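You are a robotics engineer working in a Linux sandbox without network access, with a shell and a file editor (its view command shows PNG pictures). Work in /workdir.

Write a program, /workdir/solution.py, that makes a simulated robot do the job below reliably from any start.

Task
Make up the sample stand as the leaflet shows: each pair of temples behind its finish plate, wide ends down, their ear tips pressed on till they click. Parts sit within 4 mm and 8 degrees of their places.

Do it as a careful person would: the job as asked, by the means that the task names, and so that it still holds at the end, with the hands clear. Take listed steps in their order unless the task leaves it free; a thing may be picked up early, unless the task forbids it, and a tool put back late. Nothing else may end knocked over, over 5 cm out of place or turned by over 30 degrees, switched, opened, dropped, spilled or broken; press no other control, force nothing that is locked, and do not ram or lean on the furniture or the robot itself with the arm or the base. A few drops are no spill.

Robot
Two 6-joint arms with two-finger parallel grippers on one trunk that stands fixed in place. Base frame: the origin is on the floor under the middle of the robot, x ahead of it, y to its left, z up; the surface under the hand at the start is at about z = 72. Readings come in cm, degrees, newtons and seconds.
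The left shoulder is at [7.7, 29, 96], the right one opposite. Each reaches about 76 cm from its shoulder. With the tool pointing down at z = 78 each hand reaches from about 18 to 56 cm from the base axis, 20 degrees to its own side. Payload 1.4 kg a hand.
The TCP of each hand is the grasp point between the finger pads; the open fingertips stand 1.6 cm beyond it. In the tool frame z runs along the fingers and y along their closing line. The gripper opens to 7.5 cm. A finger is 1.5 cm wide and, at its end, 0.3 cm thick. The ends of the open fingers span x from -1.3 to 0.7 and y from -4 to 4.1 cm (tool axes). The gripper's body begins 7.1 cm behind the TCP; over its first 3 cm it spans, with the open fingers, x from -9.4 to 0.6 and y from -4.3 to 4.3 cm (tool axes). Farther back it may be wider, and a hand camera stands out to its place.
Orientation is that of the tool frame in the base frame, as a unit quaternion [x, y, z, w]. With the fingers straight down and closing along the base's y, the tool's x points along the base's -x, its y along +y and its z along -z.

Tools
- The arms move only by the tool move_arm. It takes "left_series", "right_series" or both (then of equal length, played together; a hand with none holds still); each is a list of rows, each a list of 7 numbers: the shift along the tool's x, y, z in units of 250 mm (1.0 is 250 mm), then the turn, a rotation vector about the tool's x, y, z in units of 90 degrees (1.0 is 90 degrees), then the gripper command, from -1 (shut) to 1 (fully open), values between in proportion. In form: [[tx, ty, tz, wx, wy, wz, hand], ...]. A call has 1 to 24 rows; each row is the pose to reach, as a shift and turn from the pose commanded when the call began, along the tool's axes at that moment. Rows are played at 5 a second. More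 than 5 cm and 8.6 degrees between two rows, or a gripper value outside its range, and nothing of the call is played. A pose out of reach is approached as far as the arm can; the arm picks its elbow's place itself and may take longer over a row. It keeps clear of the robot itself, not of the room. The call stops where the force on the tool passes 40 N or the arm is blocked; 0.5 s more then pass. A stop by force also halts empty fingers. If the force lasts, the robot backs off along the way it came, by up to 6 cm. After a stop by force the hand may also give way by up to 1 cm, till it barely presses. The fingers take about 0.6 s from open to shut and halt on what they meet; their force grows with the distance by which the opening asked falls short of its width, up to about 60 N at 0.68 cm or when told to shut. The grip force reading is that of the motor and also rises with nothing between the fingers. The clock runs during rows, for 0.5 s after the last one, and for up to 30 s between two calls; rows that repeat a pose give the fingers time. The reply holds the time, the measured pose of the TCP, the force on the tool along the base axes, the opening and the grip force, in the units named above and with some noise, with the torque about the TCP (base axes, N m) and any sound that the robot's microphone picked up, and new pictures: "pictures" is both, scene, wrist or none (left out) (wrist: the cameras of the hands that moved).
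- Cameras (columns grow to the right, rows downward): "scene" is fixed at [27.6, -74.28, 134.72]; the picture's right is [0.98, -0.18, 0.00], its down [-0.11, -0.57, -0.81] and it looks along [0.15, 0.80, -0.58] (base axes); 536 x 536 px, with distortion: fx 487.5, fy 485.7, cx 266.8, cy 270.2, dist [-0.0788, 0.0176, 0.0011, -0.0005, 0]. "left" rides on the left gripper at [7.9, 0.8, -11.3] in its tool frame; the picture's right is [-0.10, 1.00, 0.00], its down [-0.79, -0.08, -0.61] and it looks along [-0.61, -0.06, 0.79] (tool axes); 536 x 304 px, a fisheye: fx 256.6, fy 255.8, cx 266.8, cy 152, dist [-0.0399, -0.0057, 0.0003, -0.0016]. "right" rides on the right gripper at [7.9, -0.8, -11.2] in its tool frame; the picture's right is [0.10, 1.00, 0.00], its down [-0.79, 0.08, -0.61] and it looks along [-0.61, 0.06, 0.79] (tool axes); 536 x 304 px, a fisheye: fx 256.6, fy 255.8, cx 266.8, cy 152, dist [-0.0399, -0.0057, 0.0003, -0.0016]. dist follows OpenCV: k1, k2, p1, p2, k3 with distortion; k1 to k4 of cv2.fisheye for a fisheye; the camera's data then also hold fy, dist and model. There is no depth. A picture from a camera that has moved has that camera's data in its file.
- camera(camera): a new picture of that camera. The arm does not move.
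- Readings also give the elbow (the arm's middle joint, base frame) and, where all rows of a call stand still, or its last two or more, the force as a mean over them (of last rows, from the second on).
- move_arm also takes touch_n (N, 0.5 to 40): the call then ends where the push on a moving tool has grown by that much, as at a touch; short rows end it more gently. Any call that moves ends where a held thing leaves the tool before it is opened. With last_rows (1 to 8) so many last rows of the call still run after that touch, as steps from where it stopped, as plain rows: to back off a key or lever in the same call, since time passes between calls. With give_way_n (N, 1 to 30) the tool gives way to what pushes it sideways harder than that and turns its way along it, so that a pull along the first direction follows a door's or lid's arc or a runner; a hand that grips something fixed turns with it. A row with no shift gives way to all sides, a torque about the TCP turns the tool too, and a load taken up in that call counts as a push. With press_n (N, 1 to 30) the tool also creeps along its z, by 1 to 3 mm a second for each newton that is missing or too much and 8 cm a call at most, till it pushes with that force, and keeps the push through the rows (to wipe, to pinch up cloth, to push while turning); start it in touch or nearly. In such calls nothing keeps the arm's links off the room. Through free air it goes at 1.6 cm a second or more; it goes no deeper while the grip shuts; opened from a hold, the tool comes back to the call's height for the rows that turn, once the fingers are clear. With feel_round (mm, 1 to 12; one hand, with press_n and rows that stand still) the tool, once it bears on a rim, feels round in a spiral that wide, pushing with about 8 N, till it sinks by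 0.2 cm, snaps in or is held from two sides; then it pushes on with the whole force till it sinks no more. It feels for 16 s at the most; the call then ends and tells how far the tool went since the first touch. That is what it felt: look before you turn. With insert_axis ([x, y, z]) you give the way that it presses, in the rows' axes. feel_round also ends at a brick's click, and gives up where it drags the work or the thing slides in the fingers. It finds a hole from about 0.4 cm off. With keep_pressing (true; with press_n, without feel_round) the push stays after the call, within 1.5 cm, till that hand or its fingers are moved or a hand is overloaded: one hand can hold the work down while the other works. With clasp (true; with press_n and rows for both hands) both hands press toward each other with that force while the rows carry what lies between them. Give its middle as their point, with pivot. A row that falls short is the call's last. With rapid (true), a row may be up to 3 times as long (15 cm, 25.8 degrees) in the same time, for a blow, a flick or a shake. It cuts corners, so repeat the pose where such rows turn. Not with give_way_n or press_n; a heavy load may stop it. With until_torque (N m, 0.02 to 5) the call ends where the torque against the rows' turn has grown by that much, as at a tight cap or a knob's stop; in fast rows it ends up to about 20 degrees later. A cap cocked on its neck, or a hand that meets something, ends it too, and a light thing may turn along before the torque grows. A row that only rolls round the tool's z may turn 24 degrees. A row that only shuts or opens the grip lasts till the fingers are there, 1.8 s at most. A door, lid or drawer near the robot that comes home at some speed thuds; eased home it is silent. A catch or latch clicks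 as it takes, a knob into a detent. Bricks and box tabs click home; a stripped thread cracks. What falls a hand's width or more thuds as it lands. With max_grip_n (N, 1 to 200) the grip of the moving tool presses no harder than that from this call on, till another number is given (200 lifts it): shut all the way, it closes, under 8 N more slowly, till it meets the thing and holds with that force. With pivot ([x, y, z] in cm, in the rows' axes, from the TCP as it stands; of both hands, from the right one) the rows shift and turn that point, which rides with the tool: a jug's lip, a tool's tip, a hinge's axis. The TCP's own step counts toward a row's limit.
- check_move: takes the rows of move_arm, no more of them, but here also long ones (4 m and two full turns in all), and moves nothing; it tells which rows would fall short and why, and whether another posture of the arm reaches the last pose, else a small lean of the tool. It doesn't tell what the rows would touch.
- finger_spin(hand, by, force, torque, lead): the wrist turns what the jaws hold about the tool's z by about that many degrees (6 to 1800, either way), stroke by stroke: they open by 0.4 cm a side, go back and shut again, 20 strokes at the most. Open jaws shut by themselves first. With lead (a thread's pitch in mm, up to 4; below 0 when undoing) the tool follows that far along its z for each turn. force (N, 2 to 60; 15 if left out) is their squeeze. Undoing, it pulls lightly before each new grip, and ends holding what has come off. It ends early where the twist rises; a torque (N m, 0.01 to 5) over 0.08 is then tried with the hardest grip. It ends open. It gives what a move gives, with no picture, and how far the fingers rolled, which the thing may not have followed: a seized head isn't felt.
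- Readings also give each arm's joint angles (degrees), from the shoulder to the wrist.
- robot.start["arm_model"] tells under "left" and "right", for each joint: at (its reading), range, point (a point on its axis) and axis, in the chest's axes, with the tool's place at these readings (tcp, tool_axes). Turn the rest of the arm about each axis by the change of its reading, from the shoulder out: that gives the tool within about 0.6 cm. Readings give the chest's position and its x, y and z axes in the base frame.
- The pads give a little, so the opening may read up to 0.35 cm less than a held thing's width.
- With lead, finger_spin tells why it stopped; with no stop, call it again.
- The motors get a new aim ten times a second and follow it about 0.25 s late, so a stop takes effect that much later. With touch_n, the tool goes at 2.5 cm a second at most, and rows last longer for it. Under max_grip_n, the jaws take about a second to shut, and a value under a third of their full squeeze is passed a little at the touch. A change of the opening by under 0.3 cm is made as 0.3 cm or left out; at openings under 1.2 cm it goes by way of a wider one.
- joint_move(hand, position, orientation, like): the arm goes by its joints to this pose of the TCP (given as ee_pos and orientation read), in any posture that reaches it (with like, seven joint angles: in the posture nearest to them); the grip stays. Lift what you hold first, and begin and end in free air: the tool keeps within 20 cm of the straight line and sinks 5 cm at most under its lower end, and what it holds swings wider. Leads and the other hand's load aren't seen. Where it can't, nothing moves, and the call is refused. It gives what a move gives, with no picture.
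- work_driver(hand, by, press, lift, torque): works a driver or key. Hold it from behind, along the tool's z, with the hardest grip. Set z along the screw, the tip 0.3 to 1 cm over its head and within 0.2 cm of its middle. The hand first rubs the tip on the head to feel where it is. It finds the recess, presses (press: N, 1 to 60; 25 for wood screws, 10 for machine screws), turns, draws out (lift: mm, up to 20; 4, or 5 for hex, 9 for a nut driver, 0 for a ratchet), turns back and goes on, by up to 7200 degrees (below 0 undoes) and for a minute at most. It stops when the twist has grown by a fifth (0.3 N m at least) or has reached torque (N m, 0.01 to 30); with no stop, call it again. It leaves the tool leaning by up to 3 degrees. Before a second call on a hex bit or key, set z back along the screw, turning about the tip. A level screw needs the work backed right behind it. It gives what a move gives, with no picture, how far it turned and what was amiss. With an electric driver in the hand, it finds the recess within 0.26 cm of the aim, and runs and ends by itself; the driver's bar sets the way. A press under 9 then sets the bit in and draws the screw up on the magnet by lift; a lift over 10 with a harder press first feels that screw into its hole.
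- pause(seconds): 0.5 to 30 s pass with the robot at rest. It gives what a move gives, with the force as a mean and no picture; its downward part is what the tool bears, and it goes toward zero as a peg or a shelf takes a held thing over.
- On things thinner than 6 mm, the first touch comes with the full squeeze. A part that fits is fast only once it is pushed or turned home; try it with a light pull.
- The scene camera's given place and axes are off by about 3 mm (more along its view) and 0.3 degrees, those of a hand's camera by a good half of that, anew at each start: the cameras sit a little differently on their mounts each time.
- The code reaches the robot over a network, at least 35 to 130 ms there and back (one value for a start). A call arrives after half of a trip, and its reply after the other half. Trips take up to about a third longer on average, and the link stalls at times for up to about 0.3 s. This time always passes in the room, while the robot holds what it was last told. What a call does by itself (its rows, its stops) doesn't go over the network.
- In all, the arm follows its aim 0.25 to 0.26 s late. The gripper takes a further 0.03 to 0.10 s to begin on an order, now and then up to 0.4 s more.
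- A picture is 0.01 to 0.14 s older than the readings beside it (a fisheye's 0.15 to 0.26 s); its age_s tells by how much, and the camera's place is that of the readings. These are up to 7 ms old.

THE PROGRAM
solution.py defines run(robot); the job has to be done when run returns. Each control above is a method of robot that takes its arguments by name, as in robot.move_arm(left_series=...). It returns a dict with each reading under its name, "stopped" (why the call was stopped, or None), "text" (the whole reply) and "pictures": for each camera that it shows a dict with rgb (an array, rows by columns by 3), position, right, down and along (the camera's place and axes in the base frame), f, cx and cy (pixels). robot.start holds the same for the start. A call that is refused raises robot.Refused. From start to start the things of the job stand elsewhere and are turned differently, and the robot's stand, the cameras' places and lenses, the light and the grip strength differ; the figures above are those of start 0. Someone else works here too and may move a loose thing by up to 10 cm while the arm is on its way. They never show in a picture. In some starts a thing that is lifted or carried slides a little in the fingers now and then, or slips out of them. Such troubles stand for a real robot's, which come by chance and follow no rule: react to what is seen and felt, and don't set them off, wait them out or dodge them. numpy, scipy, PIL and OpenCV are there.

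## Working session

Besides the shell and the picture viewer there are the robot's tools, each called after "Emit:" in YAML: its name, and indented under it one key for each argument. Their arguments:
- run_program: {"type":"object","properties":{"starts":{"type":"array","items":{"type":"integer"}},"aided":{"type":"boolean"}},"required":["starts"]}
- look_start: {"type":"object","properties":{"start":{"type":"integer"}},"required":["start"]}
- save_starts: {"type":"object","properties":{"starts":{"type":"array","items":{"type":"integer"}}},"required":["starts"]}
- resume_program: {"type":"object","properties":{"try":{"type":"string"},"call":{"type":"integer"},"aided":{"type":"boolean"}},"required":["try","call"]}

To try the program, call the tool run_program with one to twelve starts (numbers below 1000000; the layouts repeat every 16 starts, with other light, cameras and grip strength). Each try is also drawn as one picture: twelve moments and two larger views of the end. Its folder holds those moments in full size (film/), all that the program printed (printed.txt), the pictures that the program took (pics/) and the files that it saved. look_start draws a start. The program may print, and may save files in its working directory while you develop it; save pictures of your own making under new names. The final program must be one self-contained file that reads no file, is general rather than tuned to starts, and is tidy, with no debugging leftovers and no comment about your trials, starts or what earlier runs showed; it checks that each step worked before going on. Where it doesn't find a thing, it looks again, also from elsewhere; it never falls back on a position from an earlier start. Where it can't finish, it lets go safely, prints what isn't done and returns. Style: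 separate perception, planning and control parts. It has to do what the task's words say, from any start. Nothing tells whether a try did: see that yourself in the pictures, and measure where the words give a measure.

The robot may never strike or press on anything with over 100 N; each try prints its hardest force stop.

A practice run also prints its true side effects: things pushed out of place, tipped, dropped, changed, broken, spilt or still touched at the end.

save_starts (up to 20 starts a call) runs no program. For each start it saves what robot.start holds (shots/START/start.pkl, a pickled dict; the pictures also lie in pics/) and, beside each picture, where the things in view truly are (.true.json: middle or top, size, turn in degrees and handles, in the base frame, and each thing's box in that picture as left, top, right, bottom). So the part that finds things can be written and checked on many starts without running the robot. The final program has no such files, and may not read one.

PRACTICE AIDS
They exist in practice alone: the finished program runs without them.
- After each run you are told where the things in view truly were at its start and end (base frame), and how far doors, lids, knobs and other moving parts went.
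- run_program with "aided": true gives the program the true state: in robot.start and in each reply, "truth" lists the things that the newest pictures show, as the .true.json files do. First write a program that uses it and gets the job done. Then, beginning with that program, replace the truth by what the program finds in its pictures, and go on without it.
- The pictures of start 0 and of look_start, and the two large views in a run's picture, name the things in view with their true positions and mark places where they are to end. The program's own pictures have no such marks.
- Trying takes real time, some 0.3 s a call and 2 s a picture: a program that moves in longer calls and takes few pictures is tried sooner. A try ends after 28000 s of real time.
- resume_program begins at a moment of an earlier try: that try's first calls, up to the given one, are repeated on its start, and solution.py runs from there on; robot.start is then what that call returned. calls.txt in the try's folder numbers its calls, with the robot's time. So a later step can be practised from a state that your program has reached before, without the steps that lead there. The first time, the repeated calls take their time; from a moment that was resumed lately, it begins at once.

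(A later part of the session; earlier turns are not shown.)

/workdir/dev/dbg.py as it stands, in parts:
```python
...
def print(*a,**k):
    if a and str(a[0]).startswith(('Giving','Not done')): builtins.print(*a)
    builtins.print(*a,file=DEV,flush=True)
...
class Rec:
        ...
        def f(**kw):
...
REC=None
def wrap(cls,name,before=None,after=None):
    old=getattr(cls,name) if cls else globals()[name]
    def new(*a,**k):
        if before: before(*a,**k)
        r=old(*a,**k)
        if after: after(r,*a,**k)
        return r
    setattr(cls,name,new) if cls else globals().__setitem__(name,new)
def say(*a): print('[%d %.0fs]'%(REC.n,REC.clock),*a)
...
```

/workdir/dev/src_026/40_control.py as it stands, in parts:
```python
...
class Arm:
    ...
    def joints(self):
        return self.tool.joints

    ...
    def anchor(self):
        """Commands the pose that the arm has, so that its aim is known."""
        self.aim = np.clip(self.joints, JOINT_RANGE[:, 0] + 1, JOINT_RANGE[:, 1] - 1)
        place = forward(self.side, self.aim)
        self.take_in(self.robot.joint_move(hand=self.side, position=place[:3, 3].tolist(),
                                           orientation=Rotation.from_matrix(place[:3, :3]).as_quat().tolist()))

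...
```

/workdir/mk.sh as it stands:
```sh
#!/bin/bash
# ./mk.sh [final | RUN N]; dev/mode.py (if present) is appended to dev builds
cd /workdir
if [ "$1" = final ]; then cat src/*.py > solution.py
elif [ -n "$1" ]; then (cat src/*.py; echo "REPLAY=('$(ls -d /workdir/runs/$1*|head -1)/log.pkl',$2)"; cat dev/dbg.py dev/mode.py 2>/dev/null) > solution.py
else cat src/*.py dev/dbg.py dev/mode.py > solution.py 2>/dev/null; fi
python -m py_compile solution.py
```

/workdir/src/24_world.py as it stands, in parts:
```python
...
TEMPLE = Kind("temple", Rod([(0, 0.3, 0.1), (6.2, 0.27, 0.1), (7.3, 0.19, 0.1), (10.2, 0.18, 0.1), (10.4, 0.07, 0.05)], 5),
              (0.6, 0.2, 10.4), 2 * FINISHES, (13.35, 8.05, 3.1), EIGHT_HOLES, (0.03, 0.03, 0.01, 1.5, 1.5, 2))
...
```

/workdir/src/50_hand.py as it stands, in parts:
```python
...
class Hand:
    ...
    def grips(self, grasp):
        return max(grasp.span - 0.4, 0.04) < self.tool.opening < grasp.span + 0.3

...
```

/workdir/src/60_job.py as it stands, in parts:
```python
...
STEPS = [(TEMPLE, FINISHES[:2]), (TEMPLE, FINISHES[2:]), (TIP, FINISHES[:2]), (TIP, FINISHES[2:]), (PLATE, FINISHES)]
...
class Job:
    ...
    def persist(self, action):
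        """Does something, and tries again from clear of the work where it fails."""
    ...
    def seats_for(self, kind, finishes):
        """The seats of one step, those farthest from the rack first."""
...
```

```bash
cd /workdir && cat src/30_planning.py
```

```text
# ======================================================================================
# Planning
# ======================================================================================

ARM_MARGIN = 2.5
ABOVE_ALL = 87.5
GRASP_DEPTHS = {TEMPLE: (2.6, 4.2, 5.2), TIP: (2.2,), PLATE: (1.15,)}
FINGER_END = np.array([-0.55, 0, 1.6])
STOPOVER_COST = 4
STEADY_ELBOW = 75  # a straighter arm makes small moves less well
TRUNK = Solid(corners((-20, -46, 0), (16.5, 46, 85.3)))
PARK = {side: np.array([-45, 18, 83, 78, 90, 0.0]) for side in SIDES}


def link_spheres(world, side, joints):
    """The links from the elbow to the wrist, as centres and radii."""
    tool = world.tools[side]
    points = apply(tool.parent.world, chain(side, joints + tool.offsets)[1])
    centres = np.vstack([np.linspace(points[2], points[3], 7), points[4]])
    return np.column_stack([centres, np.full(len(centres), 4.2)])


class Room:
    """The obstacles for one arm; with alone, the other arm is taken to be out of the way."""

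    def __init__(self, world, side, without=(), alone=False):
        self.world, self.side = world, side
        self.floor = TABLE if all(fixture.found for fixture in (world.stand, *world.racks.values())) else ABOVE_ALL
        things = [(frame.shape, frame.world) for frame in world.things
                  if frame not in without and frame.parent is not world.tools[side]]
        self.points = np.vstack([np.column_stack([apply(place, shape.spheres[:, :3]), shape.spheres[:, 3]])
                                 for shape, place in things] + [np.zeros((0, 4))])
        self.solids = [(solid, inverse(place)) for shape, place in things for solid in shape.solids]
        if not alone:
            other = world.tools[OTHER[side]]
            hand = apply(other.world, np.vstack([solid.filling for solid in gripper_solids(other.opening)]))
            spheres = np.vstack([link_spheres(world, other.side, other.joints), np.pad(hand, ((0, 0), (0, 1)))])
            self.points = np.vstack([self.points, spheres + (0, 0, 0, ARM_MARGIN)])
            self.solids += [(solid, inverse(other.world)) for solid in gripper_solids(other.opening)]

    def hand_clearance(self, place, opening, limit=2.5):
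        """The gap between the gripper and anything else, up to a limit."""
        local = apply(inverse(place), self.points[:, :3])
        gap = limit
        for solid in gripper_solids(opening):
            reach = gap + self.points[:, 3:]
            near = ((local > solid.points.min(0) - reach) & (local < solid.points.max(0) + reach)).all(1)
            body = apply(place, solid.filling)
            gap = min(gap, body[:, 2].min() - self.floor, TRUNK.distance(body).min(),
                      np.min(solid.distance(local[near]) - self.points[near, 3], initial=limit))
        return gap

    def load_clearance(self, shape, place):
        points = apply(place, shape.spheres[:, :3])
        gaps = [solid.distance(apply(back, points)) for solid, back in self.solids] + [points[:, 2] - self.floor]
        return (np.min(gaps, 0) - shape.spheres[:, 3]).min()

    def clearance(self, joints, opening, load=None):
        place = self.world.tool_at(self.side, joints)
        links = link_spheres(self.world, self.side, joints)
        gaps = cdist(links[:, :3], self.points[:, :3]) - links[:, 3:] - self.points[:, 3]
        gap = min(self.hand_clearance(place, opening), np.min(gaps, initial=np.inf), (links[:, 2] - links[:, 3]).min() - self.floor)
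        if load:
            gap = min(gap, self.load_clearance(load.shape, place @ load.local))
        return gap


class Grasp:
    """How a hand holds a part: the tool's pose in the part's frame, and the opening on the way to it.

    The depth is how far the fingers' ends lie below the part's top.
    """

    def __init__(self, kind, side, yaw, pitch, depth):
        self.side, self.yaw, self.pitch, self.depth = side, yaw, pitch, depth
        by_edges = yaw % 180 == 90
        rotation = about(2, yaw) @ about(1, -pitch) @ POINTING_DOWN
        self.tool = pose(-rotation @ PAD, rotation)
        finger_end = apply(self.tool, [(0.6, 0, 1.6), FINGER_END, (-1.5, 0, 0.7)])[:, 2].min()
        self.tool = raised(self.tool, kind.length - depth - finger_end)
        self.span = kind.width if by_edges else kind.thickness
        if kind is TEMPLE and by_edges:
            self.span = 2 * np.interp(kind.length - depth, *kind.shape.sections.T[:2])
        self.opening = self.span + (0.8 if kind is PLATE and by_edges else 1.3)
        sight = apply(inverse(self.tool), -0.5 * Z) - CAMERA_MOUNT[side][:3, 3]
        out_of_view = max(9 - np.degrees(np.arctan2(-sight[0], sight[2])), 0)
        self.cost = (((pitch - 15) / 40) ** 2 + 0.15 * (GRASP_DEPTHS[kind][-1] - depth) + 0.4 * out_of_view
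                     + 0.8 * (kind is TEMPLE and not by_edges))

    def __str__(self):
        return f"{self.side} hand, yaw {self.yaw}, pitch {self.pitch}, depth {self.depth}"


@functools.cache
def grasps_of(kind):
    return [Grasp(kind, *choice) for choice in itertools.product(SIDES, (0, 90, 180, 270), range(-40, 76, 4), GRASP_DEPTHS[kind])]


def stance_cost(room, place, grasp, strictness=1):
    """How awkward it is to come down to this pose of the tool and work there; inf if it can't be done."""
    rise = max(grasp.depth + 1.2, 4)
    joints = [room.world.joints_to(room.side, raised(place, height)) for height in (0, rise)]
    spare = min(joint_room(q) for q in joints)
    if spare < 3.5 * strictness:
        return np.inf
    gap = 2.5
    for height, opening in itertools.product(np.linspace(0, rise, 4), (grasp.opening, grasp.span)):
        gap = room.hand_clearance(raised(place, height), opening, gap)
        if gap <= 0.15 * strictness:
            return np.inf
    return 6 / spare + 0.6 / gap + (max(STEADY_ELBOW - joints[0][2], 0) / 28) ** 2


class Transfers:
    """What it costs to take one part from seat to seat, with each grasp of its kind."""

    def __init__(self, world, part):
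        self.world, self.part, self.grasps = world, part, grasps_of(part.kind)
        self.rooms = {side: Room(world, side, [part], alone=True) for side in SIDES}
        self.stance = functools.cache(self.stance)

    def stance(self, seat, turned, grasp):
        place = self.part.world if seat is self.part.seat else seat.world
        return stance_cost(self.rooms[grasp.side], place @ self.part.kind.facings[turned] @ grasp.tool, grasp)

    def between(self, origin, seat):
        """Grasps that work at both seats, each with its cost."""
        options = [(grasp.cost + self.stance(origin, 0, grasp)
                    + min(self.stance(seat, turned, grasp) for turned in range(len(self.part.kind.facings))), grasp)
                   for grasp in self.grasps if self.stance(origin, 0, grasp) < np.inf]
        return [option for option in options if option[0] < np.inf]

    def stopovers(self, seat):
        """Free seats in which the part could be gripped anew, each with the cost of going on to the seat."""
        return [(other, STOPOVER_COST + min(cost for cost, _ in options)) for other in self.world.free_seats(seat.kind)
                if other is not seat for options in [self.between(other, seat)] if options]


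def picks_for(world, seat):
    """Ways to fetch a part for a seat, best first: cost, part and grasp."""
    tables = [Transfers(world, part) for part in world.parts
              if part.kind is seat.kind and part.seat and part.colour == seat.colour != part.seat.colour]
    picks = [(cost, table.part, grasp) for table in tables for cost, grasp in table.between(table.part.seat, seat)]
    if min((pick[0] for pick in picks), default=np.inf) > STOPOVER_COST + 4:
        picks += [(cost + onward, table.part, grasp) for table in tables for other, onward in table.stopovers(seat)
                  for cost, grasp in table.between(table.part.seat, other)]
    return sorted(picks, key=lambda pick: pick[0])


def destination(world, part, grasp, seat):
    """Where and facing which way to put a held part: in its seat, else where it can be gripped anew; or None.

    With no seat given, any free one will do, best in the rack.
    """
    room = Room(world, grasp.side, alone=True)

    def best(options):
        ways = [(onward + stance_cost(room, other.world @ facing @ inverse(part.local), grasp, 0.5), other, facing)
                for other, onward in options for facing in part.kind.facings]
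        return min((way for way in ways if way[0] < np.inf), key=lambda way: way[0], default=None)

    if seat:
        way = best([(seat, 0)]) or best(Transfers(world, part).stopovers(seat))
    else:
        way = best([(other, STOPOVER_COST * (other.fixture is world.stand)) for other in world.free_seats(part.kind)])
    return way and way[1:]


def plates_reachable(world):
    """Whether each plate could be brought to its slot once all the temples and ear tips stand behind it."""
    before = world.belief.snapshot()
    for finish in FINISHES:
        seats, temples, tips = ([thing for thing in things if thing.kind is kind and thing.colour == colour]
                                for things, kind, colour in ((world.seats, TEMPLE, finish), (world.parts, TEMPLE, finish),
                                                             (world.parts, TIP, TIP_FOR[finish])))
        for seat, temple, tip in zip(seats, temples, tips):
            world.stand_in(temple, seat)
            world.stand_in(tip, tip_seat(temple))
    reachable = all(picks_for(world, seat) for seat in world.free_seats(PLATE) if seat.colour)
    world.belief.restore(before)
    return reachable


def stand_grip(world, path):
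    """The hand, and its pose on the upper tier, that can best slide the empty stand through poses; or None."""
    options = []
    for side, yaw, pitch, x in itertools.product(SIDES, (0, 180), (0, 12, 24), (0, -4, 4)):
        rotation = about(2, yaw) @ about(1, -pitch) @ POINTING_DOWN
        grip = pose((x, ROW, LOWER_TIER + 0.2) - rotation @ FINGER_END, rotation)
        places = [place @ grip for place in path] + [raised(place @ grip, 4) for place in (path[0], path[-1])]
        spare = min(joint_room(world.joints_to(side, place)) for place in places)
        room = Room(world, side, [world.stand], alone=True)
        if spare > 5 and all(room.hand_clearance(place, 7.5) > 1 for place in places):
            options.append((min(spare, 20) - pitch / 6 - abs(x), side, grip))
    return max(options, key=lambda option: option[0])[1:] if options else None


def stand_turn(world):
    """How to turn the stand on the spot till its front is within reach: the hand, its grip and the poses; or None."""
    stand = world.stand
    room = Room(world, "left", [stand], alone=True)
    room.floor = 0
    start, facing = stand.local, np.degrees(np.arctan2(-stand.local[0, 3], stand.local[1, 3]))
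    wanted = (facing - heading(start) + 180) % 360 - 180
    for angle in sorted(range(-210, 211, 15), key=lambda angle: abs(angle - wanted))[:12]:
        path = [start @ pose(rotation=about(2, step)) for step in np.linspace(0, angle, 2 + abs(angle) // 6)]
        way = min(room.load_clearance(stand.shape, place) for place in path[1:]) > 0.8 and stand_grip(world, path)
        stand.local = path[-1]
        helps = way and plates_reachable(world)
        stand.local = start
        if helps:
            return *way, path
    return None


def line_to(world, side, start, end, spacing=1.0):
    """Joint angles along a straight move of the tool, or None if it leaves the arm's reach."""
    shift, spin = end[:3, 3] - start[:3, 3], turn_of(end @ inverse(start))
    count = int(np.ceil(max(np.linalg.norm(shift) / spacing, np.linalg.norm(spin) / 5, 1)))
    path = [world.joints_to(side, pose(start[:3, 3] + share * shift, turn(share * spin) @ start[:3, :3]))
            for share in np.arange(1, count + 1) / count]
    return path if min(joint_room(q) for q in path) > 0.5 else None


def route(room, start, goal, opening, load=None):
    """Legs of joint way points from start to goal that keep clear of everything, or None."""
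    world, side = room.world, room.side
    ends = [(world.tool_at(side, q)[:3, 3], room.clearance(q, opening, load)) for q in (start, goal)]

    def wanted(joints):
        point = world.tool_at(side, joints)[:3, 3]
        return min(2.2, *(gap - 0.15 + 0.22 * max(np.linalg.norm(point - end) - 1.5, 0) for end, gap in ends))

    def free(a, b):
        shares = np.linspace(0, 1, 2 + int(np.abs(b - a).max() / 1.5))[1:]
        steps = [a + share * (b - a) for share in shares]
        return all(room.clearance(q, opening, load) >= wanted(q) for q in steps[::6] + steps)

    def rises(joints, gap):
        """Ways up from an end, which draw back toward the shoulder where the arm has to."""
        ways = [[joints]]
        for _ in range(14):
            for retreat, lean in itertools.product((0, 0.5, 1.2), (0, 3)):
                place = raised(world.tool_at(side, ways[-1][-1]), 1.5)
                inward = unit((shoulder(side) - place[:3, 3]) * (1, 1, 0))
                step = world.joints_to(side, pose(place[:3, 3] + retreat * inward, turn(lean * np.cross(Z, inward)) @ place[:3, :3]))
                if joint_room(step) > min(4, joint_room(joints)) and room.clearance(step, opening, load) > min(gap - 0.3, 1.5):
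                    ways.append(ways[-1] + [step])
                    break
        return ways[::-2]

    if free(start, goal):
        return [[goal]]
    pairs = sorted(itertools.product(rises(start, ends[0][1]), rises(goal, ends[1][1])), key=lambda pair: len(pair[0] + pair[1]))
    for up, down in pairs:
        if free(up[-1], down[-1]):
            return [leg for leg in (up[1:], down[-1:], down[-2::-1]) if leg]
    random = np.random.default_rng(0)
    for _ in range(150):
        up, down = pairs[random.integers(len(pairs))]
        middle = (up[-1] + down[-1]) / 2 + random.normal((0, -12, 0, 0, 0, 0), 14)
        if joint_room(middle) > 2 and free(up[-1], middle) and free(middle, down[-1]):
            return [leg for leg in (up[1:], [middle], down[-1:], down[-2::-1]) if leg]
    return None


def viewpoint(room, target, distance, swing=0):
    """Joint angles from which the hand's camera has the target in the clear part of its picture, or None."""
    offset = target - shoulder(room.side)
    for pitch in range(0, 75, 3):
        rotation = about(2, np.degrees(np.arctan2(offset[1], offset[0])) + swing) @ about(1, -pitch) @ POINTING_DOWN
        eye = target - distance * rotation @ about(1, -24) @ Z
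        joints = room.world.joints_to(room.side, pose(eye - rotation @ CAMERA_MOUNT[room.side][:3, 3], rotation))
        if joint_room(joints) > 5 and room.clearance(joints, 7.5) > 2.4:
            return joints
    return None


def vantage(room, points, subjects, rival, shunned):
    """Joint angles from which the hand's camera sees points clear of all but the subjects, or None.

    The view should cross the one from the rival eye, so that the two together tell depth,
    and keep away from the shunned eyes.
    """
    world, target = room.world, points.mean(0)
    options = []
    for azimuth, elevation, distance in itertools.product(range(-180, 180, 6), (18, 28, 38, 50), (21, 26, 32, 39)):
        rotation = about(2, azimuth) @ about(1, elevation - 62) @ POINTING_DOWN
        sight = rotation @ about(1, -28) @ Z
        eye = target - distance * sight
        joints = world.joints_to(room.side, pose(eye - rotation @ CAMERA_MOUNT[room.side][:3, 3], rotation))
        if joint_room(joints) > 5 and joints[2] > 38:
            crossing = abs(np.cross(unit(sight * (1, 1, 0)), unit((target - rival) * (1, 1, 0)))[2])
            travel = np.abs(joints - world.tools[room.side].joints).max()
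            cost = distance / 25 / np.clip(crossing, 0.01, 0.87) + elevation / 150 + travel / 250
            cost += sum(np.exp(-(np.linalg.norm(unit(target - other) - sight) / 0.2) ** 2) for other in shunned)
            options.append((cost, eye, joints))
    screens = [(inverse(place), solids, owner) for owner, place, solids, _ in world.screens(room.side)
               if owner not in subjects and owner is not world.tools[room.side]]

    def hidden(eye):
        beyond = points + 8 * unit(points - eye)
        return sum(np.any([solid.hides(apply(back, eye), apply(back, beyond if slim else points), 0.25 * slim)
                           for solid in solids], 0)
                   for back, solids, owner in screens for slim in [isinstance(owner.shape, Rod)]).astype(bool).mean()

    best, least = None, np.inf
    for cost, eye, joints in sorted(options, key=lambda option: option[0]):
        if cost >= least:
            break
        if room.clearance(joints, 7.5) > 2.4:
            cost += 4 * hidden(eye)
            if cost < least:
                best, least = joints, cost
    return best
```

```bash
cd /workdir && cat > dev/mode.py <<'EOF'
ATTEMPTS=5
def make_up(self):
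    for hand in self.hands.values(): hand.arm.anchor()
    self.persist(self.face_stand);fails=0
    for kind, finishes in STEPS:
        for seat in self.seats_for(kind, finishes):
            try: self.persist(functools.partial(self.fill, seat))
            except Trouble as t:
                print('Not done:',seat.colour,seat.kind.name,t);fails+=1
                if fails>1 or kind is TEMPLE or any(h.load for h in self.hands.values()): raise
Job.make_up=make_up
wrap(Hand,'check_grip',lambda h:h.grips(h.grasp) or say('DROP',h.load,h.tool.opening,[t for t in REC.last.get('truth',[]) if t['tilt']>10]))
wrap(Fitting,'hover',after=lambda r,f,o:print('   q',f.arm.joints.round()))
EOF
./mk.sh; cat sim.py | head -80; timeout 500 python sim.py 9 2>&1 | tail -40
```

```text
"""kinematic dry run with perfect perception: python sim.py layout..."""
import os;os.environ['OMP_NUM_THREADS']='1';os.environ['OPENBLAS_NUM_THREADS']='1'
import glob,sys,pickle,time
for _f in sorted(glob.glob('/workdir/src/*.py'))+['/workdir/dev/layouts.py']: exec(compile(open(_f).read(),_f,'exec'))
np.set_printoptions(precision=2,suppress=True,linewidth=200)
TEM=[('gold',-1.6,2),('gold',1.6,-2),('nickel',-4.8,-2),('nickel',4.8,2),('copper',4.8,-2),('copper',-4.8,2),('black',1.6,2),('black',-1.6,-2)]
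TIPS=[('brown',-1.6,-2),('brown',1.6,2),('blue',-4.8,2),('blue',4.8,-2),('green',-4.8,-2),('green',-1.6,2),('red',1.6,-2),('red',4.8,2)]
PLA=[('gold',-2.7,2),('nickel',-2.7,-2),('copper',2.7,2),('black',2.7,-2)]
def from_layout(W,lay):
    P=lambda k:pose((*lay[k][:2],72),about(2,lay[k][2]))
    for f,k,tab in((W.stand,'stand',0),(W.racks[TEMPLE],'temple',TEM),(W.racks[TIP],'tip',TIPS),(W.racks[PLATE],'plate',PLA)):
        f.local=P(k);f.found=f.known=True
        for p in W.contents(f): p.colour=[n for n,x,y in tab if abs(x-p.local[0,3])+abs(y-p.local[1,3])<.1][0]
    W.leaflet.found=True;W.leaflet.local=pose((max(lay['stand'][0]+14.5,lay['plate'][0]+8),lay['stand'][1]-3,72),about(2,-84))
    if lay['stand'][2]>0: W.leaflet.local[0,3]=max(lay['stand'][0]+21,65)
class Fake:
    class Refused(Exception): pass
    def __init__(s):
        s.q={h:np.array([10,15,85,80,90,10.]) for h in SIDES};s.cmd={h:forward(h,s.q[h]) for h in s.q};s.w={h:7.5 for h in s.q};s.t=0;s.start=s.reply()
    def reply(s):
        r=dict(stopped=None,text='',pictures={},clock=s.t)
        for h,q in s.q.items():
            T=forward(h,q);r[h+'_ee_pos']=T[:3,3].tolist();r[h+'_orientation']=Rotation.from_matrix(T[:3,:3]).as_quat().tolist();r[h+'_joint angles']=np.insert(q,2,0).tolist()
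            r[h+'_grip_width']=max(s.w[h],.3)
        return r
    def move_arm(s,**kw):
        for h in s.q:
            rows=kw.get(h+'_series')
            if not rows: continue
            assert len(rows)<=24;base=s.cmd[h]
            for r in rows:
                T=base@pose(np.array(r[:3])*25,turn(np.array(r[3:6])*90));d=inverse(s.cmd[h])@T
                assert np.linalg.norm(d[:3,3])<=5 and np.linalg.norm(turn_of(d))<=8.6 and -1<=r[6]<=1
                s.cmd[h]=T;a=joints_for(h,T);s.w[h]=(r[6]+1)*3.75;s.t+=.2
                if a is None: print('short');continue
                s.q[h]=a+SAG
        s.t+=.5;return s.reply()
    def joint_move(s,hand,position,orientation,like=None):
        s.cmd[hand]=pose(position,Rotation.from_quat(orientation).as_matrix());return s.reply()
Hand.look=lambda s,*a:None;LAG=LAG*1e-3;LAG_PER_LEVER*=0;LARGEST_PULSE*=0;Hand.grips=lambda s,g:True;Fitting.press_on=lambda s,*a:None;Job.get_bearings=lambda s:None
def _sl(h,g,p):
    print("turn",h.side,g[:3,3],heading(p[0]),heading(p[-1]));h.world.stand.local=p[-1]
Hand.slide_stand=_sl
_pf=picks_for;OUT=[]
def picks_for(W,seat):
    r=_pf(W,seat)
    if r: OUT.append('%s%s%d/%d/%d:%.1f'%(r[0][1].colour[:2],r[0][2].side[0].upper(),r[0][2].yaw,r[0][2].pitch,r[0][2].depth,r[0][0]))
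    return r
_d=Fitting.dip
def d(f):
    OUT[-1]+='|%d'%f.arm.joints[2];_d(f);return True
Fitting.dip=d
_w=Hand.watch_from
def w(h,seat):
    r=_w(h,seat)
    if not r: OUT[-1]+='!V'
    return r
Hand.watch_from=w
if __name__=='__main__':
  ATTEMPTS=2
  for i in map(int,sys.argv[1:]):
    R=Fake();J=Job(R);from_layout(J.world,LAYOUTS[i]);t=time.time();OUT.clear()
    try: J.make_up();J.withdraw()
    except Trouble as e: print('FAIL',e)
    print(i,'cpu %.0f sim %.0f'%(time.time()-t,R.t),' '.join(OUT),flush=True)
turn left [-0.87  2.6   4.45] 52.0 -83.0
9 cpu 85 sim 764 goR90/44/1:8.6 niR90/52/1:3.1 coR90/44/1:2.6 blR90/40/1:2.4 goR90/44/1:8.6 niR90/52/1:3.1 coR90/44/1:2.6 blR90/40/1:2.4 niL90/28/4:1.4|81 niL90/28/2:1.5|84 goL90/24/2:1.4|84 goL90/28/2:1.6|93 blL90/44/5:1.3|68 blL90/32/2:2.0|55 coL90/32/5:1.1|72 coL90/36/4:1.5|84 brL90/32/2:1.7|93 brL90/48/2:2.3|111 blL90/36/2:1.9|90 blL90/48/2:2.2|101 grL90/32/2:1.4|70 grL90/40/2:2.0|76 reL90/44/2:1.9|71 reR90/44/2:1.9|68 goR90/44/1:8.5|92 goL90/40/1:1.9|126 niR90/52/1:3.1|59 coR90/44/1:1.9|74 blR90/40/1:1.7|87
```

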